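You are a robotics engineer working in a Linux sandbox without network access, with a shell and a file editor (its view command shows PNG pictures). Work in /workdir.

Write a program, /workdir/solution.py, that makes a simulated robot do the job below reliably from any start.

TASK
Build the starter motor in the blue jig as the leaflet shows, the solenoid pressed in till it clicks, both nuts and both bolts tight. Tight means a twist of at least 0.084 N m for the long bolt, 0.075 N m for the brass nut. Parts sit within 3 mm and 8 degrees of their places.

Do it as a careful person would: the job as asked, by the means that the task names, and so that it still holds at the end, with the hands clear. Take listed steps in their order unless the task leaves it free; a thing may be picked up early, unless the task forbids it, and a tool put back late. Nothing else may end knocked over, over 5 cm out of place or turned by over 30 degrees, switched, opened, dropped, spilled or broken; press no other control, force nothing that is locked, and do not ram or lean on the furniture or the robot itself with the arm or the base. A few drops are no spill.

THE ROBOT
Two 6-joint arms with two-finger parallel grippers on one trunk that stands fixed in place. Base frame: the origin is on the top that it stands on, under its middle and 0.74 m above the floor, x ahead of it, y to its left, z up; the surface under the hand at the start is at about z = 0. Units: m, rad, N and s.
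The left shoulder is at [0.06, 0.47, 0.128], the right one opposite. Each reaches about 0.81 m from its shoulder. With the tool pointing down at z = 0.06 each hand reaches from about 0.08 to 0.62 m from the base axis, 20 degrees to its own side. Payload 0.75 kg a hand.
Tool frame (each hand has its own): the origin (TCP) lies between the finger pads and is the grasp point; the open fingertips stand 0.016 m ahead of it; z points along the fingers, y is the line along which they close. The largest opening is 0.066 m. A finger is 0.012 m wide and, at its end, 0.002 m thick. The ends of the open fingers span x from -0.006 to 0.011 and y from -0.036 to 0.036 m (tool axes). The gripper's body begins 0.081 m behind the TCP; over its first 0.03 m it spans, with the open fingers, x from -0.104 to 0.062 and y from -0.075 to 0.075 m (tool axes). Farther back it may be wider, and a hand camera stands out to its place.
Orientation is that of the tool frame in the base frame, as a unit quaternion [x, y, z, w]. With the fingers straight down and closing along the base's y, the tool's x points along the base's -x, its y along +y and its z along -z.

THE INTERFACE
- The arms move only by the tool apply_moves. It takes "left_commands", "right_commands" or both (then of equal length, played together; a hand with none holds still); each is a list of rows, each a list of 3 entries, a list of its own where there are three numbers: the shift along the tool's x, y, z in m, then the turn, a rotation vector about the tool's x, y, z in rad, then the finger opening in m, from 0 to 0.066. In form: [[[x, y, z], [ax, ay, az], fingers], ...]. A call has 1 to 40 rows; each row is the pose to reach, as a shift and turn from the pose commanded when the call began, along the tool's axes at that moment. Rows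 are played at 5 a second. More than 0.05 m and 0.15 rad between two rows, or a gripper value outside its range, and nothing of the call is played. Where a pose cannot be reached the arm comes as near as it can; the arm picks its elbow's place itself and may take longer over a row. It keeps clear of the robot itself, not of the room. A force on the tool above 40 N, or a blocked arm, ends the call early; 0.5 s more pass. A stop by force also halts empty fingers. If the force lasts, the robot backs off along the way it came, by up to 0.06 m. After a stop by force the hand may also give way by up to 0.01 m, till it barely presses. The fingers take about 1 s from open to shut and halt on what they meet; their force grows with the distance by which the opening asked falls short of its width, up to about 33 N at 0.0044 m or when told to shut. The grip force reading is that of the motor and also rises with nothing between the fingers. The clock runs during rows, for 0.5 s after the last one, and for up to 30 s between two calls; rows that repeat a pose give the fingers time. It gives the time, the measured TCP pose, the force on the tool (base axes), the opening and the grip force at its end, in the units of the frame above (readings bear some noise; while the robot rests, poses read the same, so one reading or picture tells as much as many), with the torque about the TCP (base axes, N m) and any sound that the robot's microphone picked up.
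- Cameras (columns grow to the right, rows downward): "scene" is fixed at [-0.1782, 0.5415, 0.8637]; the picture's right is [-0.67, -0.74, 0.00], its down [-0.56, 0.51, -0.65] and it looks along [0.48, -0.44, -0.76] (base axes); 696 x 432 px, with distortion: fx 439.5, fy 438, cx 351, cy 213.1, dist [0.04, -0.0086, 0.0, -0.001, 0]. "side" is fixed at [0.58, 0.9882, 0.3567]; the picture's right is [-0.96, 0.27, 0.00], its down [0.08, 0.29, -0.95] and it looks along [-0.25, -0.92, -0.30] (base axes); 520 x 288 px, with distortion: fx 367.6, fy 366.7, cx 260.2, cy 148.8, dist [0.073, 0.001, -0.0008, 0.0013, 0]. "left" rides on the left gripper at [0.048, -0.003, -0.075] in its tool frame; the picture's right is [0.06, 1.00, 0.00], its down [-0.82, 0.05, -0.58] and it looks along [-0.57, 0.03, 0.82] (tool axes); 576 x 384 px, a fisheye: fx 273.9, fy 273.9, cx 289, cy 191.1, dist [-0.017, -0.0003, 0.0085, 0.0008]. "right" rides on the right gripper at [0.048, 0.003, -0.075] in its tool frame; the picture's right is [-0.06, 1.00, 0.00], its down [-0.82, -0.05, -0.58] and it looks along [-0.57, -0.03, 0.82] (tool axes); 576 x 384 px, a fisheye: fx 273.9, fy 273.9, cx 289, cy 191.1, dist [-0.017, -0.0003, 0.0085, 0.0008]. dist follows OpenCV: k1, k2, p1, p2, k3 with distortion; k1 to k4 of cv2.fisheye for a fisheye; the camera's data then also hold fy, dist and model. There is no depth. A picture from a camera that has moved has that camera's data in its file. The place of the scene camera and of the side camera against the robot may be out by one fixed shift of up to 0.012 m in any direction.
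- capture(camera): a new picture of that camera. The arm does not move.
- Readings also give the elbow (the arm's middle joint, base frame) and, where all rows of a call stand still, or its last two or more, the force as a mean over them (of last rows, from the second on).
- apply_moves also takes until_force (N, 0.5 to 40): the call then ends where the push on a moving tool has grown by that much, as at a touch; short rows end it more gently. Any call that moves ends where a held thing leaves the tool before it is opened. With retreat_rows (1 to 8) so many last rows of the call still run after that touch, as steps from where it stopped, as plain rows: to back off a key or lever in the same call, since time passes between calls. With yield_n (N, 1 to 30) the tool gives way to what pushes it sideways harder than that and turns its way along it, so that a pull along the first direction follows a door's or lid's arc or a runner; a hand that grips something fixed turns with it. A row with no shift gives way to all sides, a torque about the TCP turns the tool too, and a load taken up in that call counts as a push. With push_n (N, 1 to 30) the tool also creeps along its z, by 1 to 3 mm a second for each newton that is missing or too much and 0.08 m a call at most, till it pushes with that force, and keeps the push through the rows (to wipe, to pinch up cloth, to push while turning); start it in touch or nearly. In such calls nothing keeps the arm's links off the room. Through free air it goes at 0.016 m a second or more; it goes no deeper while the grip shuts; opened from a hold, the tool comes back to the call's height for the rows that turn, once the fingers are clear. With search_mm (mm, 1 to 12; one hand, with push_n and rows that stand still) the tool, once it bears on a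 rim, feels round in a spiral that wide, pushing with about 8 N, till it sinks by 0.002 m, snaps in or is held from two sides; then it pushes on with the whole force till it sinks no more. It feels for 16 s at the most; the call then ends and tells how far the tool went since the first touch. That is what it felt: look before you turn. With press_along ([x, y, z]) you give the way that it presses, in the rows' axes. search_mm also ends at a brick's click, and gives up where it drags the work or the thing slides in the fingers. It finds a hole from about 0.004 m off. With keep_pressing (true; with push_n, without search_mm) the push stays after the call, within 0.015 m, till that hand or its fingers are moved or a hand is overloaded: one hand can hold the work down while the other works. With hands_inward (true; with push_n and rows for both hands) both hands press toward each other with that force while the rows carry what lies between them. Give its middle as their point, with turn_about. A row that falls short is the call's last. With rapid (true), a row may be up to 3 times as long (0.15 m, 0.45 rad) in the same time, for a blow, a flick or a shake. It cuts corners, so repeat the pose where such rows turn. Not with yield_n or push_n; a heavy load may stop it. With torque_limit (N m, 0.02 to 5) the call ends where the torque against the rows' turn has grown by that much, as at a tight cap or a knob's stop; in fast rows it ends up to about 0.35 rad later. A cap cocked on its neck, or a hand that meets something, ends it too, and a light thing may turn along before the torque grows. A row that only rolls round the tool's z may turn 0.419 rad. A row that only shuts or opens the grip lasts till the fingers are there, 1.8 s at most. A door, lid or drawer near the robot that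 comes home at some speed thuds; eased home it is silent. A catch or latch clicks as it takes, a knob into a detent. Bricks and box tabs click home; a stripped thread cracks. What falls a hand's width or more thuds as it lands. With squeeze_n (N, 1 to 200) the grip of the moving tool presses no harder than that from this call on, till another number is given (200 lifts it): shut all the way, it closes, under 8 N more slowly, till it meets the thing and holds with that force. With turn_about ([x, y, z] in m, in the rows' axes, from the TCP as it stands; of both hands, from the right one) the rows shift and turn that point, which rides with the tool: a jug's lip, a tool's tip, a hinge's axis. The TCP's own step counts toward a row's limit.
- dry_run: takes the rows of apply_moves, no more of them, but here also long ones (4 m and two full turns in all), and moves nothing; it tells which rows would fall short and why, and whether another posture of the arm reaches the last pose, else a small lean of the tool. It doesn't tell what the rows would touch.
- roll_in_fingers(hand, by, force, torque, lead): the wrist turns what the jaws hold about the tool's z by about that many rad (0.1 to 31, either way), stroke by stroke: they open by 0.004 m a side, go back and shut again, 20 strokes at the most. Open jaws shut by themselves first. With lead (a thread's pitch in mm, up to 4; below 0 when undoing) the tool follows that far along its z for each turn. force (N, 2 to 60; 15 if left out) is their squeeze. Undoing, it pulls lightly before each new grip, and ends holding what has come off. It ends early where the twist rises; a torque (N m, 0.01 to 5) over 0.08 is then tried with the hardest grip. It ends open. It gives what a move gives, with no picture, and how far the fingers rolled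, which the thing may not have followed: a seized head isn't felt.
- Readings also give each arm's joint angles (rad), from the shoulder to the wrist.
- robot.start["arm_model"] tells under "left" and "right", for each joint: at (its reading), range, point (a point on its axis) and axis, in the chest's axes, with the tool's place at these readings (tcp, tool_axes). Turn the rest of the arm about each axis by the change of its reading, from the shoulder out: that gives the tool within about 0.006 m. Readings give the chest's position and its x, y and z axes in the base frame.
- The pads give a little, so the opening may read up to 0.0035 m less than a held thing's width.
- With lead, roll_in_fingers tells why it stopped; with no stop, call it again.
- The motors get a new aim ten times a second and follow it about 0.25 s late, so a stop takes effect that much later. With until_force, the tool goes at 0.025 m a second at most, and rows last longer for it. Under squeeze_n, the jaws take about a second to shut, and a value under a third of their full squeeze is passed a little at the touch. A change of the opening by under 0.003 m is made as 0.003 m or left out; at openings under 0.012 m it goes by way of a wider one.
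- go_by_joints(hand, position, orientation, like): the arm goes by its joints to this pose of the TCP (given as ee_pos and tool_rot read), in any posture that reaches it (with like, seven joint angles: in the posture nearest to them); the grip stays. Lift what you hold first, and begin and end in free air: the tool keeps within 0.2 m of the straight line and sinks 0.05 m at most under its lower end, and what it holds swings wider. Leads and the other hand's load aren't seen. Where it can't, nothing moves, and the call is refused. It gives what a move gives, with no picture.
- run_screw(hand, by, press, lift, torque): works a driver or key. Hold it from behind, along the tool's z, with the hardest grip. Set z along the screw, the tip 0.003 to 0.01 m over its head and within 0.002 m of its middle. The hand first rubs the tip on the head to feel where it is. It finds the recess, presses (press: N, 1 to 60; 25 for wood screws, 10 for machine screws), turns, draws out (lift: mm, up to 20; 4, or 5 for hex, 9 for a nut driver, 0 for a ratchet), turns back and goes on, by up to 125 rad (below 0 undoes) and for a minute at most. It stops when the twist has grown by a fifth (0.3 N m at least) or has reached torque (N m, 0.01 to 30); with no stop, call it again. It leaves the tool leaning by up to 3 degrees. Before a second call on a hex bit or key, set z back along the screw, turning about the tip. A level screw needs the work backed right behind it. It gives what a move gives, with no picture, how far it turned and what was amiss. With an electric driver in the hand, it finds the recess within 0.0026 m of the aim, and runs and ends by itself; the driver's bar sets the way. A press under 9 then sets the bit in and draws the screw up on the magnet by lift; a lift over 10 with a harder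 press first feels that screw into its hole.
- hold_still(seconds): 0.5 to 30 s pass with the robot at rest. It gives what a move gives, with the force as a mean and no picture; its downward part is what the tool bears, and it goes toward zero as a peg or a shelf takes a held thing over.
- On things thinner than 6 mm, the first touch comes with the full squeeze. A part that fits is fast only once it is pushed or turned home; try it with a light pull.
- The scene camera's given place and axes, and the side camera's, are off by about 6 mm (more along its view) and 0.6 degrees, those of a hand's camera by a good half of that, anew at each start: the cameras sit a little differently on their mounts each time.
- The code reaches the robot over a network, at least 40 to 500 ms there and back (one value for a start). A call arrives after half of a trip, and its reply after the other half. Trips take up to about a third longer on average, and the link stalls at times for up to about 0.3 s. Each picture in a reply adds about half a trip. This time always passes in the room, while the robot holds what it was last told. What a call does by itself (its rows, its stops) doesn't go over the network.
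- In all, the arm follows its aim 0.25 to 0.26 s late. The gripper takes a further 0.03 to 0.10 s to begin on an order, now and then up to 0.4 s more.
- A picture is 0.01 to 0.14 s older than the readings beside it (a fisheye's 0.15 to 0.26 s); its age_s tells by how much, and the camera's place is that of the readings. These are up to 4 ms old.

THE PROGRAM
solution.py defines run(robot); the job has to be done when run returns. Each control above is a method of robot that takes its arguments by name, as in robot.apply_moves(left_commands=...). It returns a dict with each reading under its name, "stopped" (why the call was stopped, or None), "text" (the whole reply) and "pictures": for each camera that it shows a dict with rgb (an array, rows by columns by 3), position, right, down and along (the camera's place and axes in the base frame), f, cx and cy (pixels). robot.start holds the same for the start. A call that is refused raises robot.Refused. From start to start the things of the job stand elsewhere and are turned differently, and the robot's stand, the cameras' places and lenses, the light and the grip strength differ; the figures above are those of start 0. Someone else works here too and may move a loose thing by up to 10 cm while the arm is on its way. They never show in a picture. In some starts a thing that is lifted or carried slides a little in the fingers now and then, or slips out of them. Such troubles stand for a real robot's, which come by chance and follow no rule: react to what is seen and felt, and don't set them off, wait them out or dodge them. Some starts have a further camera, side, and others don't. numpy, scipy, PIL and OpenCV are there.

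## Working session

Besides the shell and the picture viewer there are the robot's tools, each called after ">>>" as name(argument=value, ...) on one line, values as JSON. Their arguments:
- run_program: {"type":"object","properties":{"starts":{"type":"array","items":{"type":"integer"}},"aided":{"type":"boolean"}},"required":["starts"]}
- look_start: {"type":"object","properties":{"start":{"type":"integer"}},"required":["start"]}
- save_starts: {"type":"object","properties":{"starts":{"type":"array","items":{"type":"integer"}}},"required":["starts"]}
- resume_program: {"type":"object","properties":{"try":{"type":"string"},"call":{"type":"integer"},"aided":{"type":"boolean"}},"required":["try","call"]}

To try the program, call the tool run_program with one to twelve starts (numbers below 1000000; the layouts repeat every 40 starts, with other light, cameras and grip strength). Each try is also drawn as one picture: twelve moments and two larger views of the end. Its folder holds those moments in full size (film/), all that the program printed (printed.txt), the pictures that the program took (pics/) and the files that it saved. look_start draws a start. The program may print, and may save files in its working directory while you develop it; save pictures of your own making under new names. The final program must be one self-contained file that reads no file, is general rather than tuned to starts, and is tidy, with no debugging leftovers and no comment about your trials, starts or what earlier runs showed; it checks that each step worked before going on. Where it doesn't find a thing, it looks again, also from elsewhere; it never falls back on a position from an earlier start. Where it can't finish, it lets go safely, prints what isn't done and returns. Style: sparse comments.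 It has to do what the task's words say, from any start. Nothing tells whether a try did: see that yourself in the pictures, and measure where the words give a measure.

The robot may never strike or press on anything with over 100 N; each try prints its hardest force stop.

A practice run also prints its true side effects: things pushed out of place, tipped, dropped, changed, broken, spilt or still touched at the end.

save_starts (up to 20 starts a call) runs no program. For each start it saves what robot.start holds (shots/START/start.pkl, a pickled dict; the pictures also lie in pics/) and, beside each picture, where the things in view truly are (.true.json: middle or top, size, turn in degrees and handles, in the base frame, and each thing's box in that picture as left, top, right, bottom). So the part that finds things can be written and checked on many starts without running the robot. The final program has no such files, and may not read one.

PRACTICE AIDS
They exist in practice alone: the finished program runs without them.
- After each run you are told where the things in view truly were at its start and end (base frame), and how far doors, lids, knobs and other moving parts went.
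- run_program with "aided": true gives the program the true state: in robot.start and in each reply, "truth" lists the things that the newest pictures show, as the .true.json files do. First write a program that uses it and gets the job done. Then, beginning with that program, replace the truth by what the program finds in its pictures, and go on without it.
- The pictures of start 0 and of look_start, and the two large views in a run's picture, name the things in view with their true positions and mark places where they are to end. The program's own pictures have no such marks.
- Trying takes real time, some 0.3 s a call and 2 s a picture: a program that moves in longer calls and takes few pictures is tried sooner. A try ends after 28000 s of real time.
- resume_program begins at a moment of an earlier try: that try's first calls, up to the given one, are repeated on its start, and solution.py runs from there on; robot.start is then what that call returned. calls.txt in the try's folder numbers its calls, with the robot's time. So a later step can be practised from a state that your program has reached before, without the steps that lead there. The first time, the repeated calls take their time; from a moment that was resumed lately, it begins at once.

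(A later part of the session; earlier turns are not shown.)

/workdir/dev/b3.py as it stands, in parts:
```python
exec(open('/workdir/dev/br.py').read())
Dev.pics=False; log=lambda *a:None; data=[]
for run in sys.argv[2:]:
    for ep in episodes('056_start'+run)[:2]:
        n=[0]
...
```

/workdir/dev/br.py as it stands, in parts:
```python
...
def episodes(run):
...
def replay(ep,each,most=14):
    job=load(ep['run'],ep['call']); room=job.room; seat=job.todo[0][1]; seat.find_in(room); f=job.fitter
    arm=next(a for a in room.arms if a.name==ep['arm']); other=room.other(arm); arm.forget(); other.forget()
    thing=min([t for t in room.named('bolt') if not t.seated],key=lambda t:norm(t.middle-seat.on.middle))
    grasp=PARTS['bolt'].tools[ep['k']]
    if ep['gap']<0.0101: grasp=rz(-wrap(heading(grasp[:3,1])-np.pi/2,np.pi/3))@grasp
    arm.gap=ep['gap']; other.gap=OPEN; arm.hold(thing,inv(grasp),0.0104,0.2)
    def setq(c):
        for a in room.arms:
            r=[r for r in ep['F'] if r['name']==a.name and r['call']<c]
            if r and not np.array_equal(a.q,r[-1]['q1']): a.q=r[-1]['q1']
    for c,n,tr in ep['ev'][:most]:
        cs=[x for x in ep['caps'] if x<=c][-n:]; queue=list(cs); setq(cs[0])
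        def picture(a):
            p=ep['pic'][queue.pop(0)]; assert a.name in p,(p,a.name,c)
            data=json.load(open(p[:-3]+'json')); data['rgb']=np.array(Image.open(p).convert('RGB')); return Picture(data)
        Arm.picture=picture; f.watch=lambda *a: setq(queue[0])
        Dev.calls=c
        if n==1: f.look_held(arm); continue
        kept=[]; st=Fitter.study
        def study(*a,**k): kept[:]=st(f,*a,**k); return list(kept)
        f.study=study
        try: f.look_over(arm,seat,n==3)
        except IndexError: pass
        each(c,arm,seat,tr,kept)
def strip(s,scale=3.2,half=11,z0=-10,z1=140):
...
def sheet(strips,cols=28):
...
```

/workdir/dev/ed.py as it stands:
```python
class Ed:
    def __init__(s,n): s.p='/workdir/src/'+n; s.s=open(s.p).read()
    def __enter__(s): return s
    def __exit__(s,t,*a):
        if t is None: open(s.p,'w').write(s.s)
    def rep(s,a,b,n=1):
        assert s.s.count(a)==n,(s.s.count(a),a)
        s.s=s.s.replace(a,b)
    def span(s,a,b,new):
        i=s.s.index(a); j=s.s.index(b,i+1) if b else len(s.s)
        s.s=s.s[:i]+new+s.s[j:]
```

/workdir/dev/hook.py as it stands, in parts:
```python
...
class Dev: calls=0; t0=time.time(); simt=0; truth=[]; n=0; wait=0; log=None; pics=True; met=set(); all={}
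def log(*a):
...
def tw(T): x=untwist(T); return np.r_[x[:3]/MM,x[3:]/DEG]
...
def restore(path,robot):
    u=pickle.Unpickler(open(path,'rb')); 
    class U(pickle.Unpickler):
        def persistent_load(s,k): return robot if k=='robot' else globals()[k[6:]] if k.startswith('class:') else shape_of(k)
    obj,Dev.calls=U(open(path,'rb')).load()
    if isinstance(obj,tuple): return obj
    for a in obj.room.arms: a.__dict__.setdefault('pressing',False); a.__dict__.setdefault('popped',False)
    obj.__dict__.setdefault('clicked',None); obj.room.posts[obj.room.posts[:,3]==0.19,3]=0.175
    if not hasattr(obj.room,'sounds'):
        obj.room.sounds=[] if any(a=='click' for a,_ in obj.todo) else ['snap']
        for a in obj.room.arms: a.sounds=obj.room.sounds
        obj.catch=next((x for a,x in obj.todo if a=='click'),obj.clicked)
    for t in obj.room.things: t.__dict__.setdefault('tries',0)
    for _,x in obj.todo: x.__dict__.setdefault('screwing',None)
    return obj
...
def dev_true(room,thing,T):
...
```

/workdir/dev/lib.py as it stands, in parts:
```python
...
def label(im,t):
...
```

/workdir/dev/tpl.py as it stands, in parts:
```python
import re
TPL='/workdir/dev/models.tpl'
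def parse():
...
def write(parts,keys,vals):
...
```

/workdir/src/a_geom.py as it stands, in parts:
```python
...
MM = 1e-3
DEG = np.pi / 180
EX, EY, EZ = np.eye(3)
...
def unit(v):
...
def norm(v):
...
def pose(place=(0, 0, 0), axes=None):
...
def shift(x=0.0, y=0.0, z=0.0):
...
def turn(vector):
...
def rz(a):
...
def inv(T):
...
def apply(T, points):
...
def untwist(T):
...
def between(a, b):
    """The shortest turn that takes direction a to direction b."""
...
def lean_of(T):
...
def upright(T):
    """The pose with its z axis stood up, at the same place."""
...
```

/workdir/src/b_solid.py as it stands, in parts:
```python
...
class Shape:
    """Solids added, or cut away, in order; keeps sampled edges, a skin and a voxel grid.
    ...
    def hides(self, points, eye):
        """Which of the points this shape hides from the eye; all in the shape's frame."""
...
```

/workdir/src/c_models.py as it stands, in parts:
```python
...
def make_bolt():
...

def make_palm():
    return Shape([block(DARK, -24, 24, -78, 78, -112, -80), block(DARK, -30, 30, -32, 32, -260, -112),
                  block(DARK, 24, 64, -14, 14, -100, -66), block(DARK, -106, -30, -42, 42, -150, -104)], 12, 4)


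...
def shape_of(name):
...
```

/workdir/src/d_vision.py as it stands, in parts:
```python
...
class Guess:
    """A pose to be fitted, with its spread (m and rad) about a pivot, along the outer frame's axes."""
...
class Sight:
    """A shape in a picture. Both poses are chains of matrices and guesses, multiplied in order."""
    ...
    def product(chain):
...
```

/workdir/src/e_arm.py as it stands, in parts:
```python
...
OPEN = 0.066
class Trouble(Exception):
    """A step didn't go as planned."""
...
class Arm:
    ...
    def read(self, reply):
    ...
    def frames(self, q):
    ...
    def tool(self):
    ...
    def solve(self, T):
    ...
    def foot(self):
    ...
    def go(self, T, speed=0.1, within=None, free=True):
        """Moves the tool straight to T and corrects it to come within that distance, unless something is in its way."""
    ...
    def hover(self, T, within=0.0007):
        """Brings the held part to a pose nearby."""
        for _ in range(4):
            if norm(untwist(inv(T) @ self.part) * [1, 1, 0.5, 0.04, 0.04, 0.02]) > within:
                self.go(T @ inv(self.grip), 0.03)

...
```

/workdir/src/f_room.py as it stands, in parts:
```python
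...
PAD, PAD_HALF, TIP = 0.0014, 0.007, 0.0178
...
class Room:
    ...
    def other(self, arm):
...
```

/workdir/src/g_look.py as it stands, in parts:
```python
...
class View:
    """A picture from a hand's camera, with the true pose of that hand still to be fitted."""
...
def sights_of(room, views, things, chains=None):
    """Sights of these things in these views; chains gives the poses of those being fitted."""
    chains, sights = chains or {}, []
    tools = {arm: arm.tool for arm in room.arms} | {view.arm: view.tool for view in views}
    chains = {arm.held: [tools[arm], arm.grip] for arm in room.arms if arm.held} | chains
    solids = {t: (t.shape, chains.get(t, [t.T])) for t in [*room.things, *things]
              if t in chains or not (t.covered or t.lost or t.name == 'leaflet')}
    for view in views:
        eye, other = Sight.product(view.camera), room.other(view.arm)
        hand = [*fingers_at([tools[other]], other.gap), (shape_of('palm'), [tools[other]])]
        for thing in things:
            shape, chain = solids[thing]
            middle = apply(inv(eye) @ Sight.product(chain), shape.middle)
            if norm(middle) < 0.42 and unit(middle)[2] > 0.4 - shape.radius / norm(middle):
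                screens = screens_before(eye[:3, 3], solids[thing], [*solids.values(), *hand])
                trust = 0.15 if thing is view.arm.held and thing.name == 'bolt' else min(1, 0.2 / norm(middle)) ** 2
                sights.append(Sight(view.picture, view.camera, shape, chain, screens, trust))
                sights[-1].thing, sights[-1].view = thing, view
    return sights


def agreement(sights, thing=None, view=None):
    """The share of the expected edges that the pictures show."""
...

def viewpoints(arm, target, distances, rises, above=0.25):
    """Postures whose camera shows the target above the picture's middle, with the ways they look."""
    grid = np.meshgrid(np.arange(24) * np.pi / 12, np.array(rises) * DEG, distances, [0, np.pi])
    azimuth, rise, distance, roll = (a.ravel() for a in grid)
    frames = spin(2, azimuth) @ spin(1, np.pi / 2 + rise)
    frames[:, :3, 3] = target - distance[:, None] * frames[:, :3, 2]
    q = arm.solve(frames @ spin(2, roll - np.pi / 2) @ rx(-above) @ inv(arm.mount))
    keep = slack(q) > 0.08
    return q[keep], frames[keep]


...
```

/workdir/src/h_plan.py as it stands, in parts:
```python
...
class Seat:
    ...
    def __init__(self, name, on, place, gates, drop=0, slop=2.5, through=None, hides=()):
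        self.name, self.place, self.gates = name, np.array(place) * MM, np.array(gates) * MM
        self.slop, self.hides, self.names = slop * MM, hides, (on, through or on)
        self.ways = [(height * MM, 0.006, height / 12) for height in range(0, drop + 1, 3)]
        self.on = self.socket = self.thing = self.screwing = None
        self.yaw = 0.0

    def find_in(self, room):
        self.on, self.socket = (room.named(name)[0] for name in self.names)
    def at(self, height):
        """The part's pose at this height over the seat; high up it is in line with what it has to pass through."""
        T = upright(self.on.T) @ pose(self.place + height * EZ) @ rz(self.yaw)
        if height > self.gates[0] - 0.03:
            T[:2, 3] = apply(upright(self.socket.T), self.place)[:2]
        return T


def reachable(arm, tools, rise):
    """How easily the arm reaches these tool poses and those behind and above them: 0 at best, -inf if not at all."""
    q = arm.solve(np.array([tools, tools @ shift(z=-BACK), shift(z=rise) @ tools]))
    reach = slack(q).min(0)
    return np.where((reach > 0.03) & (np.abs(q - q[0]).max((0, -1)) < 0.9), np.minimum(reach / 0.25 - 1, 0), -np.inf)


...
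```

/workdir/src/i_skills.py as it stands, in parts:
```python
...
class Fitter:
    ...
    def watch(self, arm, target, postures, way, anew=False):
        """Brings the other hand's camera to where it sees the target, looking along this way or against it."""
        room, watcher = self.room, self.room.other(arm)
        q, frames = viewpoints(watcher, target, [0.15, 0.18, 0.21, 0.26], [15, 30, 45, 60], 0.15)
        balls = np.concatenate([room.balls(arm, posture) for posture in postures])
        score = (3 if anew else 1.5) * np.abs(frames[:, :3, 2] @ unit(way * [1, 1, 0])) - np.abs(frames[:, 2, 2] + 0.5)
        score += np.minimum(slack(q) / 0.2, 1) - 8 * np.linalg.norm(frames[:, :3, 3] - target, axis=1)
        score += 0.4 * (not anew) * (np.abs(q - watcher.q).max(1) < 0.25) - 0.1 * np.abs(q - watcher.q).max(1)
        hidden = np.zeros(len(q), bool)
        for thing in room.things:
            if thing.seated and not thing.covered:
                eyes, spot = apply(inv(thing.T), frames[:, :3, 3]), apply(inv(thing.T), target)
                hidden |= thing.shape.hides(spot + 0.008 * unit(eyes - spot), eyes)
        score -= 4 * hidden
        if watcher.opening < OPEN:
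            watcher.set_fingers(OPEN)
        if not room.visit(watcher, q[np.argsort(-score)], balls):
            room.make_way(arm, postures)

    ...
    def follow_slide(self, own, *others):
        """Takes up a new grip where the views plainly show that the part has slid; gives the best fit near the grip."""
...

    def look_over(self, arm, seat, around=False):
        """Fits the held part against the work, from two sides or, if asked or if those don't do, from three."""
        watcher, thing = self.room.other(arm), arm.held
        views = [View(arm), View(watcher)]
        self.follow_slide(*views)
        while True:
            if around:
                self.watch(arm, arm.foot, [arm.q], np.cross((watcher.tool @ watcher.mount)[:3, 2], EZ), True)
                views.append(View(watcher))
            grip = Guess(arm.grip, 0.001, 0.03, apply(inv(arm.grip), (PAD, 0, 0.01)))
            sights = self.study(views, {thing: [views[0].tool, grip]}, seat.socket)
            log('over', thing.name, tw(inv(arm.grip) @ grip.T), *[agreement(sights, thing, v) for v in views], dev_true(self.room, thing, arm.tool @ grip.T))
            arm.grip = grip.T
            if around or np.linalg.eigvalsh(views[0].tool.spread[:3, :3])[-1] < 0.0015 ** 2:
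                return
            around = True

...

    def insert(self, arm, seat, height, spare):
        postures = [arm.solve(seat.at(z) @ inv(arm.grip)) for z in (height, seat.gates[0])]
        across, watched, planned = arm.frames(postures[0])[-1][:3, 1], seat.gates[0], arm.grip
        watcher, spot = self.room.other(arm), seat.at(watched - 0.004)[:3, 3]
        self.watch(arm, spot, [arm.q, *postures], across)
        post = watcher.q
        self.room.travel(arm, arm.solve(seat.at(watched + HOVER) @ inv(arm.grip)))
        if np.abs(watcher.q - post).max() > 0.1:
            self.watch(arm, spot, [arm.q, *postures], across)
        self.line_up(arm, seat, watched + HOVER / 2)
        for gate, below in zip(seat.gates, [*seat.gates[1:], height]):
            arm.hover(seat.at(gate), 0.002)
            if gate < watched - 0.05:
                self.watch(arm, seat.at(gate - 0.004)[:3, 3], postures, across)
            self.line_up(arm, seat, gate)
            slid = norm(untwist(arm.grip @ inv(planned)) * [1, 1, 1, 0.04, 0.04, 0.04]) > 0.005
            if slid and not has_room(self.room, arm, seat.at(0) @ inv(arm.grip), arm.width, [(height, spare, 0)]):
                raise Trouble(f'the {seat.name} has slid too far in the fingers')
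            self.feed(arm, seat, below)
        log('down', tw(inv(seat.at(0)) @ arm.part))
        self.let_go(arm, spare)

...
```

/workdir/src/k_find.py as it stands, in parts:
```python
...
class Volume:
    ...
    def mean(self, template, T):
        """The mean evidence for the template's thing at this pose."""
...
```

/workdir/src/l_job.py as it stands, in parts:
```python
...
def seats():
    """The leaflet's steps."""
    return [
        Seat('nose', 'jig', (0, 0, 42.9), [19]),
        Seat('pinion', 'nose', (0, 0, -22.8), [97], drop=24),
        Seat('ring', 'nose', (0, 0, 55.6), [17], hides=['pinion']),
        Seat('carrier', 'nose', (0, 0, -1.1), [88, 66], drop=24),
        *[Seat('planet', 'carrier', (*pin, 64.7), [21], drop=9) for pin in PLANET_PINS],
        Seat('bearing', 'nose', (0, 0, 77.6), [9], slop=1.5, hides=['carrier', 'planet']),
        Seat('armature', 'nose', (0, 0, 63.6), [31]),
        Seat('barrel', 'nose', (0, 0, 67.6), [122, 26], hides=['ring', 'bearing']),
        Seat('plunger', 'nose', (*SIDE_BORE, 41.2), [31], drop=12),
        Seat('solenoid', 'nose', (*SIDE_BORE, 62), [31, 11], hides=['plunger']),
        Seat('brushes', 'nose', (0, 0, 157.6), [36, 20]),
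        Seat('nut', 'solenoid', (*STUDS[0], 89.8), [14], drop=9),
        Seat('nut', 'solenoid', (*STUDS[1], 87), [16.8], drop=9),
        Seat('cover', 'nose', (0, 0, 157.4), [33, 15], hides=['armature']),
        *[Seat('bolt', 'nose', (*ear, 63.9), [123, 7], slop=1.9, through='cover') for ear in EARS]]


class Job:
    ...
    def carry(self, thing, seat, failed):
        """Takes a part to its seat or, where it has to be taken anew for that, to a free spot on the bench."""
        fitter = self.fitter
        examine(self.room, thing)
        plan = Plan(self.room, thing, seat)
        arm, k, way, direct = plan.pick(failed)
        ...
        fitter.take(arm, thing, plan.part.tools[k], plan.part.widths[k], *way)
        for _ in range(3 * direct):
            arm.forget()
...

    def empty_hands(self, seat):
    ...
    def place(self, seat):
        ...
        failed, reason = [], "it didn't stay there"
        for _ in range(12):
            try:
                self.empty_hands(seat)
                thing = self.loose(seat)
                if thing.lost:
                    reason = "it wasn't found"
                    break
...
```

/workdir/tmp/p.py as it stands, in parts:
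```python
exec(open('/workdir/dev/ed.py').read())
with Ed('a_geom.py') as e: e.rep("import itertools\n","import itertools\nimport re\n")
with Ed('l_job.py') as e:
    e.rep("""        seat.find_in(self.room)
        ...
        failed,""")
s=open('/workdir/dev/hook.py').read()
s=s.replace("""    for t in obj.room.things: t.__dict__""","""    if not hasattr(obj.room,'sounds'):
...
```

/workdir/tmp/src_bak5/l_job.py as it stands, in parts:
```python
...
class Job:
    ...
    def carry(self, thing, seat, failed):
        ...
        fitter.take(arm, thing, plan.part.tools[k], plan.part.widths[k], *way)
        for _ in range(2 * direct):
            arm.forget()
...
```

```bash
cd /workdir; python3 - <<'E'
exec(open('/workdir/dev/ed.py').read())
s=open('dev/models.tpl').read()
s=s.replace("def make_palm():","""def make_head():
    return Shape(make_bolt().solids[1:], 1, 0.5)


def make_palm():""")
open('dev/models.tpl','w').write(s)
with Ed('g_look.py') as e:
    e.rep("thing is view.arm.held and thing.name == 'bolt'","thing is view.arm.held and shape is shape_of('bolt')")
    e.rep("def viewpoints(",'''def thread_offset(view, T, inside):
    """Finds the bright thread of a bolt near T; gives the way across the view (x, y of T) and the offset, or zeros."""
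    M = inv(Sight.product(view.camera)) @ T
    side = unit(np.cross(EZ, inv(M)[:3, 3]))
    u, z = np.arange(-14, 14.1, 0.25), np.arange(4.5, 14.5, 0.5)
    pixels = view.picture.pixels(apply(M, (u[:, None] * side + z[:, None, None] * EZ) * MM))
    tone = np.sqrt(cv2.remap(view.picture.rgb, pixels.astype('f4'), None, cv2.INTER_CUBIC).min(-1).astype('f4'))
    slope = ndimage.gaussian_filter1d(tone, 2, order=1)
    slope = (slope / (np.abs(slope) + 0.5)).mean(0)
    score = slope[:, None] - slope - 0.0005 * (u[:, None] + u) ** 2 - 0.06 * (u - u[:, None] - 5) ** 2
    left, right = u[list(np.unravel_index(score.argmax(), score.shape))]
    # The side that faces the inside mirrors the dark barrel, so only the other edge can be trusted.
    inward = side @ unit(apply(inv(T), inside) * [1, 1, 0])
    middle = left + 2.7 if inward > 0.5 else right - 2.7 if inward < -0.5 else (left + right) / 2
    log('  thread', middle, right - left, inward, score.max())
    return np.r_[side[:2], middle * MM] * (score.max() > 0.4)


def viewpoints(''')
with Ed('h_plan.py') as e:
    e.span('''        """The part's pose at this height over the seat; high''','\n\ndef reachable','''        """The part's pose at this height over the seat, in line with the ear that it has to pass through."""
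        T = upright(self.on.T) @ pose(self.place)
        if self.socket is not self.on:
            T = T @ between(EZ, unit(apply(inv(T) @ self.socket.T, (*self.place[:2], 0.015))))
        return T @ shift(z=height) @ rz(self.yaw)
''')
with Ed('e_arm.py') as e:
    e.rep('''        for _ in range(4):
            if norm(untwist(inv(T) @ self.part) * [1, 1, 0.5, 0.04, 0.04, 0.02]) > within:''','''        lever = 0.09 if self.held.name == 'bolt' else 0.04
        for _ in range(4):
            if norm(untwist(inv(T) @ self.part) * [1, 1, 0.5, lever, lever, 0.02]) > within:''')
with Ed('i_skills.py') as e:
    e.span("        hidden = np.zeros(len(q), bool)","        if watcher.opening < OPEN",'''        for aside in (-0.004, 0, 0.004):
            eyes, hidden = frames[:, :3, 3], np.zeros(len(q), bool)
            spots = target + aside * unit(np.cross(frames[:, :3, 2], EZ)) + 0.008 * unit(eyes - target)
            for thing in room.things:
                if thing.seated and not thing.covered:
                    hidden |= thing.shape.hides(apply(inv(thing.T), spots), apply(inv(thing.T), eyes))
            score -= (1 if aside else 3) * hidden
''')
    e.span("    def look_over(","    def insert(",'''    def look_across(self, arm):
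        """A view of the held part's foot from the other hand, at right angles to its last one."""
        watcher = self.room.other(arm)
        self.watch(arm, arm.foot, [arm.q], np.cross((watcher.tool @ watcher.mount)[:3, 2], EZ), True)
        return View(watcher)

    def look_over(self, arm, seat, around=False):
        """Fits the held part against the work, from two sides or, if asked or if those don't do, from three."""
        views, thing = [View(arm), View(self.room.other(arm))], arm.held
        self.follow_slide(*views)
        while True:
            if around:
                views.append(self.look_across(arm))
            grip = Guess(arm.grip, 0.001, 0.03, apply(inv(arm.grip), (PAD, 0, 0.01)))
            sights = self.study(views, {thing: [views[0].tool, grip]}, seat.socket)
            log('over', thing.name, tw(inv(arm.grip) @ grip.T), *[agreement(sights, thing, v) for v in views], dev_true(self.room, thing, arm.tool @ grip.T))
            arm.grip = grip.T
            if around or np.linalg.eigvalsh(views[0].tool.spread[:3, :3])[-1] < 0.0015 ** 2:
                return
            around = True

    def look_through(self, arm, seat, around):
        """Fits a bolt that hangs through the cover: the head by its edges, the foot by the thread's shine."""
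        views, bolt, middle = [View(arm), View(self.room.other(arm))], arm.held, shape_of('head').middle
        if around:
            views.append(self.look_across(arm))
        grip, head = shift(y=-apply(arm.grip, middle)[1]) @ arm.grip, Guess(np.eye(4), 0.001, (0.005, 0.005, 0.1), middle)
        bolt.shape = shape_of('head')
        sights = self.study(views, {bolt: [views[0].tool, grip, head]}, seat.socket)
        bolt.shape, arm.grip = shape_of('bolt'), grip @ head.T
        for _ in range(2):
            rows = np.array([thread_offset(view, arm.part, seat.on.T[:3, 3]) for view in views[1:]])
            x, y = np.linalg.solve(rows[:, :2].T @ rows[:, :2] + 0.03 * np.eye(2), rows[:, 2] @ rows[:, :2])
            arm.grip = arm.grip @ pose(middle) @ turn(np.array([y, -x, 0]) / 0.12) @ pose(-middle)
        log('over', bolt.name, tw(inv(grip) @ arm.grip), *[agreement(sights, bolt, v) for v in views], dev_true(self.room, bolt, arm.part), 'head', apply(arm.grip, middle) / MM)

    def lower(self, arm, path, height):
        """Lowers the held part along a path in light steps, pressing at its end; tells how far above the height it stays."""
        floor, stride = path(height)[2, 3], 0.009
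        while True:
            left = arm.foot[2] - floor
            goal = max(0, left - left / np.ceil(max(left, 0.001) / stride))
            arm.go(path(height + goal) @ inv(arm.grip), 0.04, free=False)
            log('  lower', goal / MM, (arm.part - path(height + goal))[:3, 3] / MM, arm.force, arm.gap / MM)
            caught, stride = arm.foot[2] - floor > goal + 0.0035, 0.012
            if caught or goal < 1e-4:
                break
        if height == 0 and goal < 1e-4:
            arm.go(path(-0.005) @ inv(arm.grip), 0.04, free=False)
            log('  pressed', (arm.part - path(0))[:3, 3] / MM, arm.force, arm.gap / MM)
        return arm.foot[2] - floor

    def line_up(self, arm, seat, height, around=False):
        through = seat.name == 'bolt' and height < 0.08
        for _ in range(3):
            (self.look_through if through else self.look_over)(arm, seat, around or seat.name == 'bolt')
            miss, around = untwist(inv(seat.at(height)) @ arm.part), False
            log('  gate', miss[:3] / MM, miss[3:] / DEG)
            arm.hover(seat.at(height))
            if max(norm(miss[:2]) / 0.0025, norm(miss[3:5]) / 0.03) < (0.6 if through and height < 0.02 else 1):
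                break

    def feed(self, arm, seat, height, slop):
        """Lowers the part to this height; where it catches, lifts it a little and tries the likeliest other spot."""
        def path(z):
            return pose(aside[:3]) @ seat.at(z) @ turn(aside[3:])

        rng, aside, probing = self.room.rng, np.zeros(6), seat.name == 'bolt' and not height
        spots = rng.normal(0, 0.0008, (300, 2))
        near = np.exp(-np.linalg.norm(spots[:, None] - spots, axis=-1) ** 2 / 0.0006 ** 2)
        chance, caught = np.ones(len(spots)), np.inf
        for attempt in range(12):
            above = self.lower(arm, path, height - 0.0007 * probing)
            if probing:
                self.look_through(arm, seat, False)
                above = arm.foot[2] - seat.at(0)[2, 3]
                log('  gauge', above / MM)
            if above < slop:
                return
            seat.catches += 1
            if probing and attempt == 5:
                return
            if above < caught - 0.003:
                chance[:], caught = 1, above
            log('  caught', above / MM, aside[:2] / MM)
            chance *= 1 - 0.7 * np.exp(-np.linalg.norm(spots - aside[:2], axis=1) ** 2 / 0.0007 ** 2)
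            clear = height + above + 0.004
            arm.go(path(clear + 0.001) @ inv(arm.grip), 0.03, free=False)
            if attempt % 3 == 0 or seat.name == 'bolt':
                self.line_up(arm, seat, clear, around=attempt > 0)
            if attempt:
                aside = np.r_[spots[(near @ chance).argmax()], 0, rng.normal(0, 0.005, 3) * (not probing)]
                arm.hover(path(clear))
        raise Trouble(f"the {arm.held.name} doesn't go in")

''')
    e.rep("            self.feed(arm, seat, below)","            self.feed(arm, seat, below, 0.0035 if below > height else seat.slop)")
with Ed('h_plan.py') as e:
    e.rep("        self.yaw = 0.0\n\n    def find_in","        self.yaw, self.catches = 0.0, 0\n\n    def find_in")
with Ed('l_job.py') as e:
    e.rep("[123, 7], slop=1.9","[123, 45, 7], slop=2.2")
    e.rep("for _ in range(3 * direct):","for _ in range(2 * direct):")
    e.rep("""        for _ in range(12):
            try:
                self.empty_hands(seat)
""","""        for _ in range(12):
            try:
                self.empty_hands(seat)
                if seat.catches > 45:
                    break
""")
s=open('dev/hook.py').read()
s=s.replace("x.__dict__.setdefault('screwing',None)","x.__dict__.setdefault('screwing',None); x.__dict__.setdefault('catches',0); y=next(y for y in seats() if y.name==x.name); x.gates,x.slop,x.ways=y.gates,y.slop,y.ways")
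open('dev/hook.py','w').write(s)
s=open('dev/br.py').read()
s=s.replace("try: f.look_over(arm,seat,n==3)","try: (f.look_through if arm.foot[2]-seat.at(0)[2,3]<0.08 else f.look_over)(arm,seat,n==3)")
s=s.replace("each(c,arm,seat,tr,kept)","[setattr(x,'place',[arm.part]) for x in kept if x.thing is thing]; each(c,arm,seat,tr,kept)")
open('dev/br.py','w').write(s)
E
python3 dev/tpl.py; cat > dev/b2.py <<'E'
exec(open('/workdir/dev/br.py').read())
Dev.pics=False; log=lambda *a:None; out=[]; N=int(sys.argv[1])
for run in sys.argv[2:]:
    for ep in episodes('056_start'+run)[:2]:
        n=[0]; print(run,ep['call'])
        def each(c,arm,seat,tr,sights):
            if arm.foot[2]-seat.at(0)[2,3]<0.02:
                n[0]+=1; print('  ',c,tw(inv(seat.at(0))@arm.part)[:5],'lean',round(lean_of(arm.part)/DEG,1),'true',tr and tr[1],'old',tr and tr[2],'head',apply(arm.grip,shape_of('head').middle)/MM)
                for s in sights*(n[0]<=N):
                    if s.thing is arm.held: out.append(label(strip(s),f'{run if s.view.arm is arm else c}'))
        replay(ep,each,16)
sheet(out)
E
python3 dev/b2.py 5 144 147 128
```

```text
214
144 1298Traceback (most recent call last):
  File "/workdir/dev/b2.py", line 11, in <module>
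    replay(ep,each,16)
    ~~~~~~^^^^^^^^^^^^
  File "<string>", line 54, in replay
  File "/workdir/src/i_skills.py", line 155, in look_through
    sights = self.study(views, {bolt: [views[0].tool, grip, head]}, seat.socket)
  File "<string>", line 52, in study
  File "/workdir/src/i_skills.py", line 21, in study
    hunt(sights, guess)
    ~~~~^^^^^^^^^^^^^^^
  File "/workdir/src/d_vision.py", line 236, in hunt
    root, rows = np.linalg.cholesky(guess.spread), []
                                    ^^^^^^^^^^^^
AttributeError: 'numpy.ndarray' object has no attribute 'spread'
```

View /workdir/tmp/o.png

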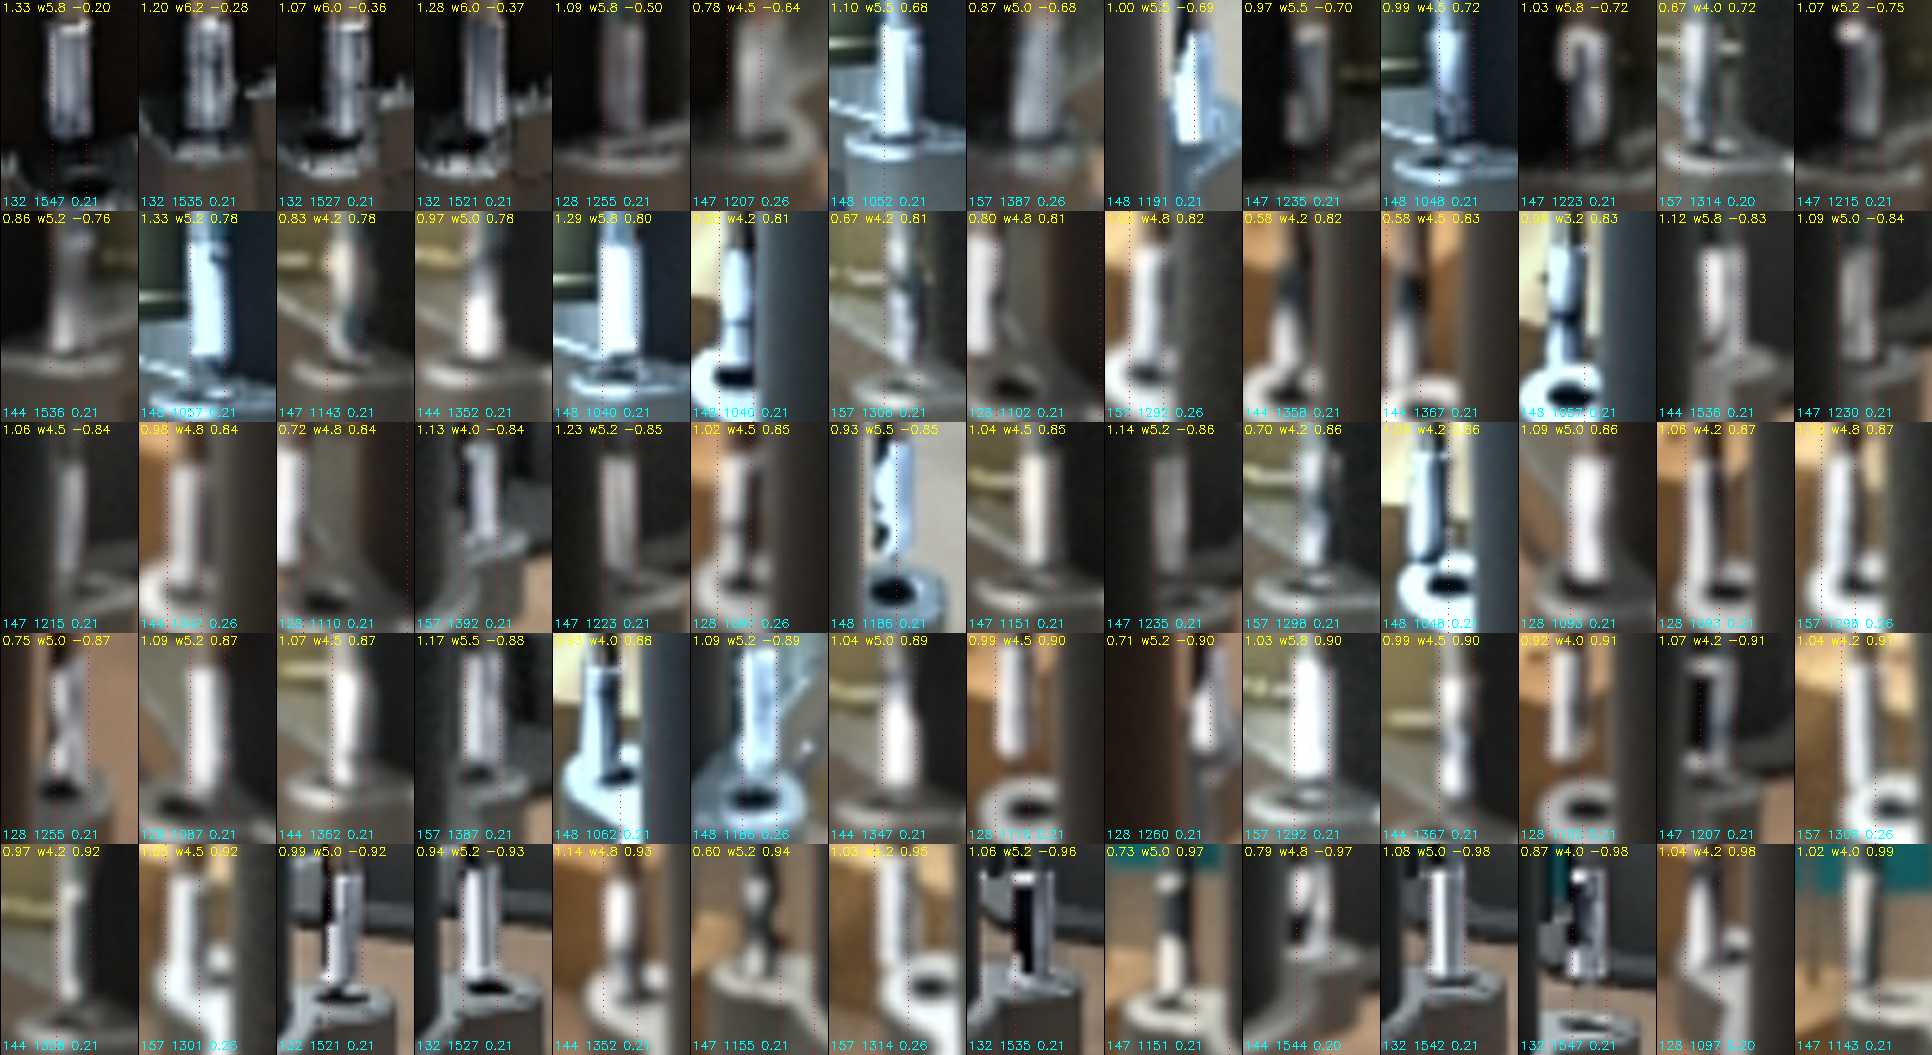

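```bash
cd /workdir; python3 - <<'E'
exec(open('/workdir/dev/ed.py').read())
with Ed('i_skills.py') as e:
    e.span("        grip, head = shift(y=-apply","        for _ in range(2):\n            rows",'''        grip = Guess(shift(y=-apply(arm.grip, middle)[1]) @ arm.grip, (0.001, 0.0003, 0.001), 0.008, middle)
        bolt.shape = shape_of('head')
        sights = self.study(views, {bolt: [views[0].tool, grip]}, seat.socket)
        bolt.shape, arm.grip = shape_of('bolt'), grip.T
''')
    e.rep("tw(inv(grip) @ arm.grip), *[agreement(sights, bolt","tw(inv(grip.prior) @ arm.grip), *[agreement(sights, bolt")
E
python3 dev/b2.py 5 144 147 128
```

```text
144 1298
   1347 [-1.2 -0.4  6.9 -0.   0.7] lean 0.4 true 0 old 1.2 head [ 0.3  0.1 14. ]
   1352 [-3.7  0.8  5.8  0.4  2. ] lean 1.7 true 1 old 1.1 head [ 0.5 -0.  13.6]
   1358 [ 0.1  0.4  7.5  0.4 -0.2] lean 0.7 true 0 old 1.5 head [ 0.4 -0.1 13.7]
   1362 [-6.   3.1  4.3  0.7  3.9] lean 2.4 true 1 old 1.0 head [ 0.1 -0.2 14.3]
   1367 [-4.9  2.  11.3  0.9  2.5] lean 2.1 true 2 old 1.7 head [ 0.6 -0.  13.5]
   1372 [-7.3  3.3  9.5  1.3  5.1] lean 3.6 true 3 old 1.6 head [ 0.5 -0.2 13.6]
   1380 [-13.    7.6   5.5   2.5   7.8] lean 6.1 true 2 old 1.9 head [ 0.4 -0.1 14.4]
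   1385 [-4.2  2.6 10.6  0.6  4. ] lean 2.3 true 1 old 2.1 head [ 0.6 -0.  14.1]
   1391 [-7.4  4.3  9.1  1.4  5.6] lean 4.6 true 4 old 0.3 head [ 0.2 -0.1 14.6]
   1397 [-9.3  5.3  4.6  1.8  6.6] lean 5.8 true 4 old 0.3 head [ 0.2 -0.2 14.8]
   1402 [-7.6  4.1  9.9  1.3  5.9] lean 4.9 true 4 old 2.7 head [ 0.8 -0.  13.8]
   1407 [-2.8  1.6  6.8  0.1  3.1] lean 1.7 true 1 old 1.9 head [ 0.6 -0.  14.2]
144 1486
   1536 [ 0.7 -0.7  3.5 -0.4 -1.5] lean 0.8 true 2 old 0.4 head [ 3.1 -0.1 16.3]
   1544 [-2.4  0.6 -0.2 -0.4  0.2] lean 0.6 true 2 old 3.5 head [ 3.4 -0.  15.9]
147 1092
   1143 [-3.8  3.4  6.8  1.4  2.8] lean 3.4 true 4 old 3.1 head [ 5.5  0.2 13.9]
   1151 [ 6.5 -4.2  6.8 -0.8 -3.7] lean 3.6 true 1 old 0.2 head [ 4.8 -0.  15.3]
   1155 [ 6.4 -4.1  0.9 -0.8 -3.9] lean 3.8 true 0 old 0.7 head [ 4.4  0.3 15.5]
147 1160
   1207 [-2.9  1.2  4.4  0.2  0.7] lean 1.5 true 1 old 2.3 head [-1.1 -0.1 17.7]
   1215 [ 3.   2.6  6.5  2.4 -1. ] lean 2.5 true 3 old 0.7 head [-0.   0.1 15.6]
   1223 [ 1.5  2.9  7.2  2.1 -0.4] lean 2.1 true 3 old 0.1 head [ 0.2 -0.1 15.2]
   1230 [-1.2  4.3  4.8  2.2  0.9] lean 2.4 true 3 old 0.7 head [-0.1 -0.  15.4]
   1235 [1.4 2.6 9.3 2.3 0.2] lean 2.3 true 3 old 0.4 head [ 0.2  0.1 14.8]
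   1242 [-0.2  3.7  6.1  2.6  1.6] lean 2.4 true 3 old 1.5 head [ 0.5 -0.  14.2]
   1247 [ 2.5  2.  10.5  2.6  0.3] lean 2.3 true 3 old 0.1 head [ 0.9  0.1 13.6]
   1259 [1.2 3.7 6.  3.  1. ] lean 2.9 true 4 old 1.5 head [ 0.5  0.1 14.2]
   1264 [-2.2  5.1  9.5  3.3  3.3] lean 4.5 true 4 old 2.9 head [ 0.8  0.  13.6]
   1272 [-0.3  3.   9.2  2.4  1.4] lean 2.6 true 3 old 0.9 head [ 0.3  0.  14.7]
   1280 [0.2 3.1 8.7 2.5 1.2] lean 2.6 true 3 old 1.0 head [ 0.3 -0.  14.7]
   1291 [0.  3.4 6.3 2.8 1.5] lean 2.6 true 4 old 2.1 head [ 0.3 -0.1 14.4]
   1296 [-0.3  1.4  8.7  1.8  1.1] lean 1.6 true 3 old 1.3 head [ 0.2 -0.  14.8]
128 1038
   1087 [-4.5 -0.8  7.4  0.1  1.9] lean 0.4 true 1 old 1.7 head [ 4.8 -0.3 17.4]
   1093 [-4.5  2.6  7.8  2.3  2.4] lean 2.2 true 2 old 0.3 head [ 5.8 -0.2 15. ]
   1097 [-7.6 -0.1  4.6  1.3  4. ] lean 2.1 true 1 old 4.3 head [ 5.7 -0.1 15.1]
   1102 [ 2.7  6.4 10.4  3.1 -1.9] lean 3.7 true 3 old 1.2 head [ 5.7 -0.2 14.6]
   1110 [ 4.9  6.6  9.3  2.2 -3.9] lean 3.6 true 3 old 0.8 head [ 5.2 -0.3 16.4]
   1118 [ 6.6  8.7  4.   3.  -5. ] lean 4.5 true 4 old 0.4 head [ 5.2 -0.2 16.2]
   1123 [ 7.5  6.8  9.8  2.  -5.4] lean 3.8 true 4 old 1.0 head [ 5.4 -0.2 15.7]
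   1128 [10.1  7.4  9.3  1.1 -7.6] lean 4.9 true 4 old 6.5 head [ 4.5 -0.3 17.7]
   1136 [-3.   2.1  7.5  0.6  0.1] lean 2.1 true 3 old 0.2 head [ 3.9 -0.6 18.2]
   1145 [-8.3  6.2  4.3  3.5  2. ] lean 3.7 true 2 old 1.2 head [ 4.6 -0.5 16.8]
   1150 [-3.9  3.3  8.1  2.5  1.5] lean 3.0 true 3 old 2.0 head [ 5.3 -0.3 15.2]
   1158 [-1.4  0.1  8.8  0.4  0.5] lean 1.2 true 1 old 0.6 head [ 5.3 -0.3 15.3]
   1163 [-3.7  2.   6.   1.4  1.6] lean 1.8 true 2 old 0.1 head [ 5.5 -0.3 15.2]
128 1202
   1255 [-0.3 -0.8  5.2 -1.   0.2] lean 0.4 true 0 old 0.3 head [ 1.5 -0.6 16.8]
   1260 [ 0.6 -1.3  0.1 -1.  -0.1] lean 1.0 true 0 old 0.8 head [ 2.9 -0.9 16.2]
```

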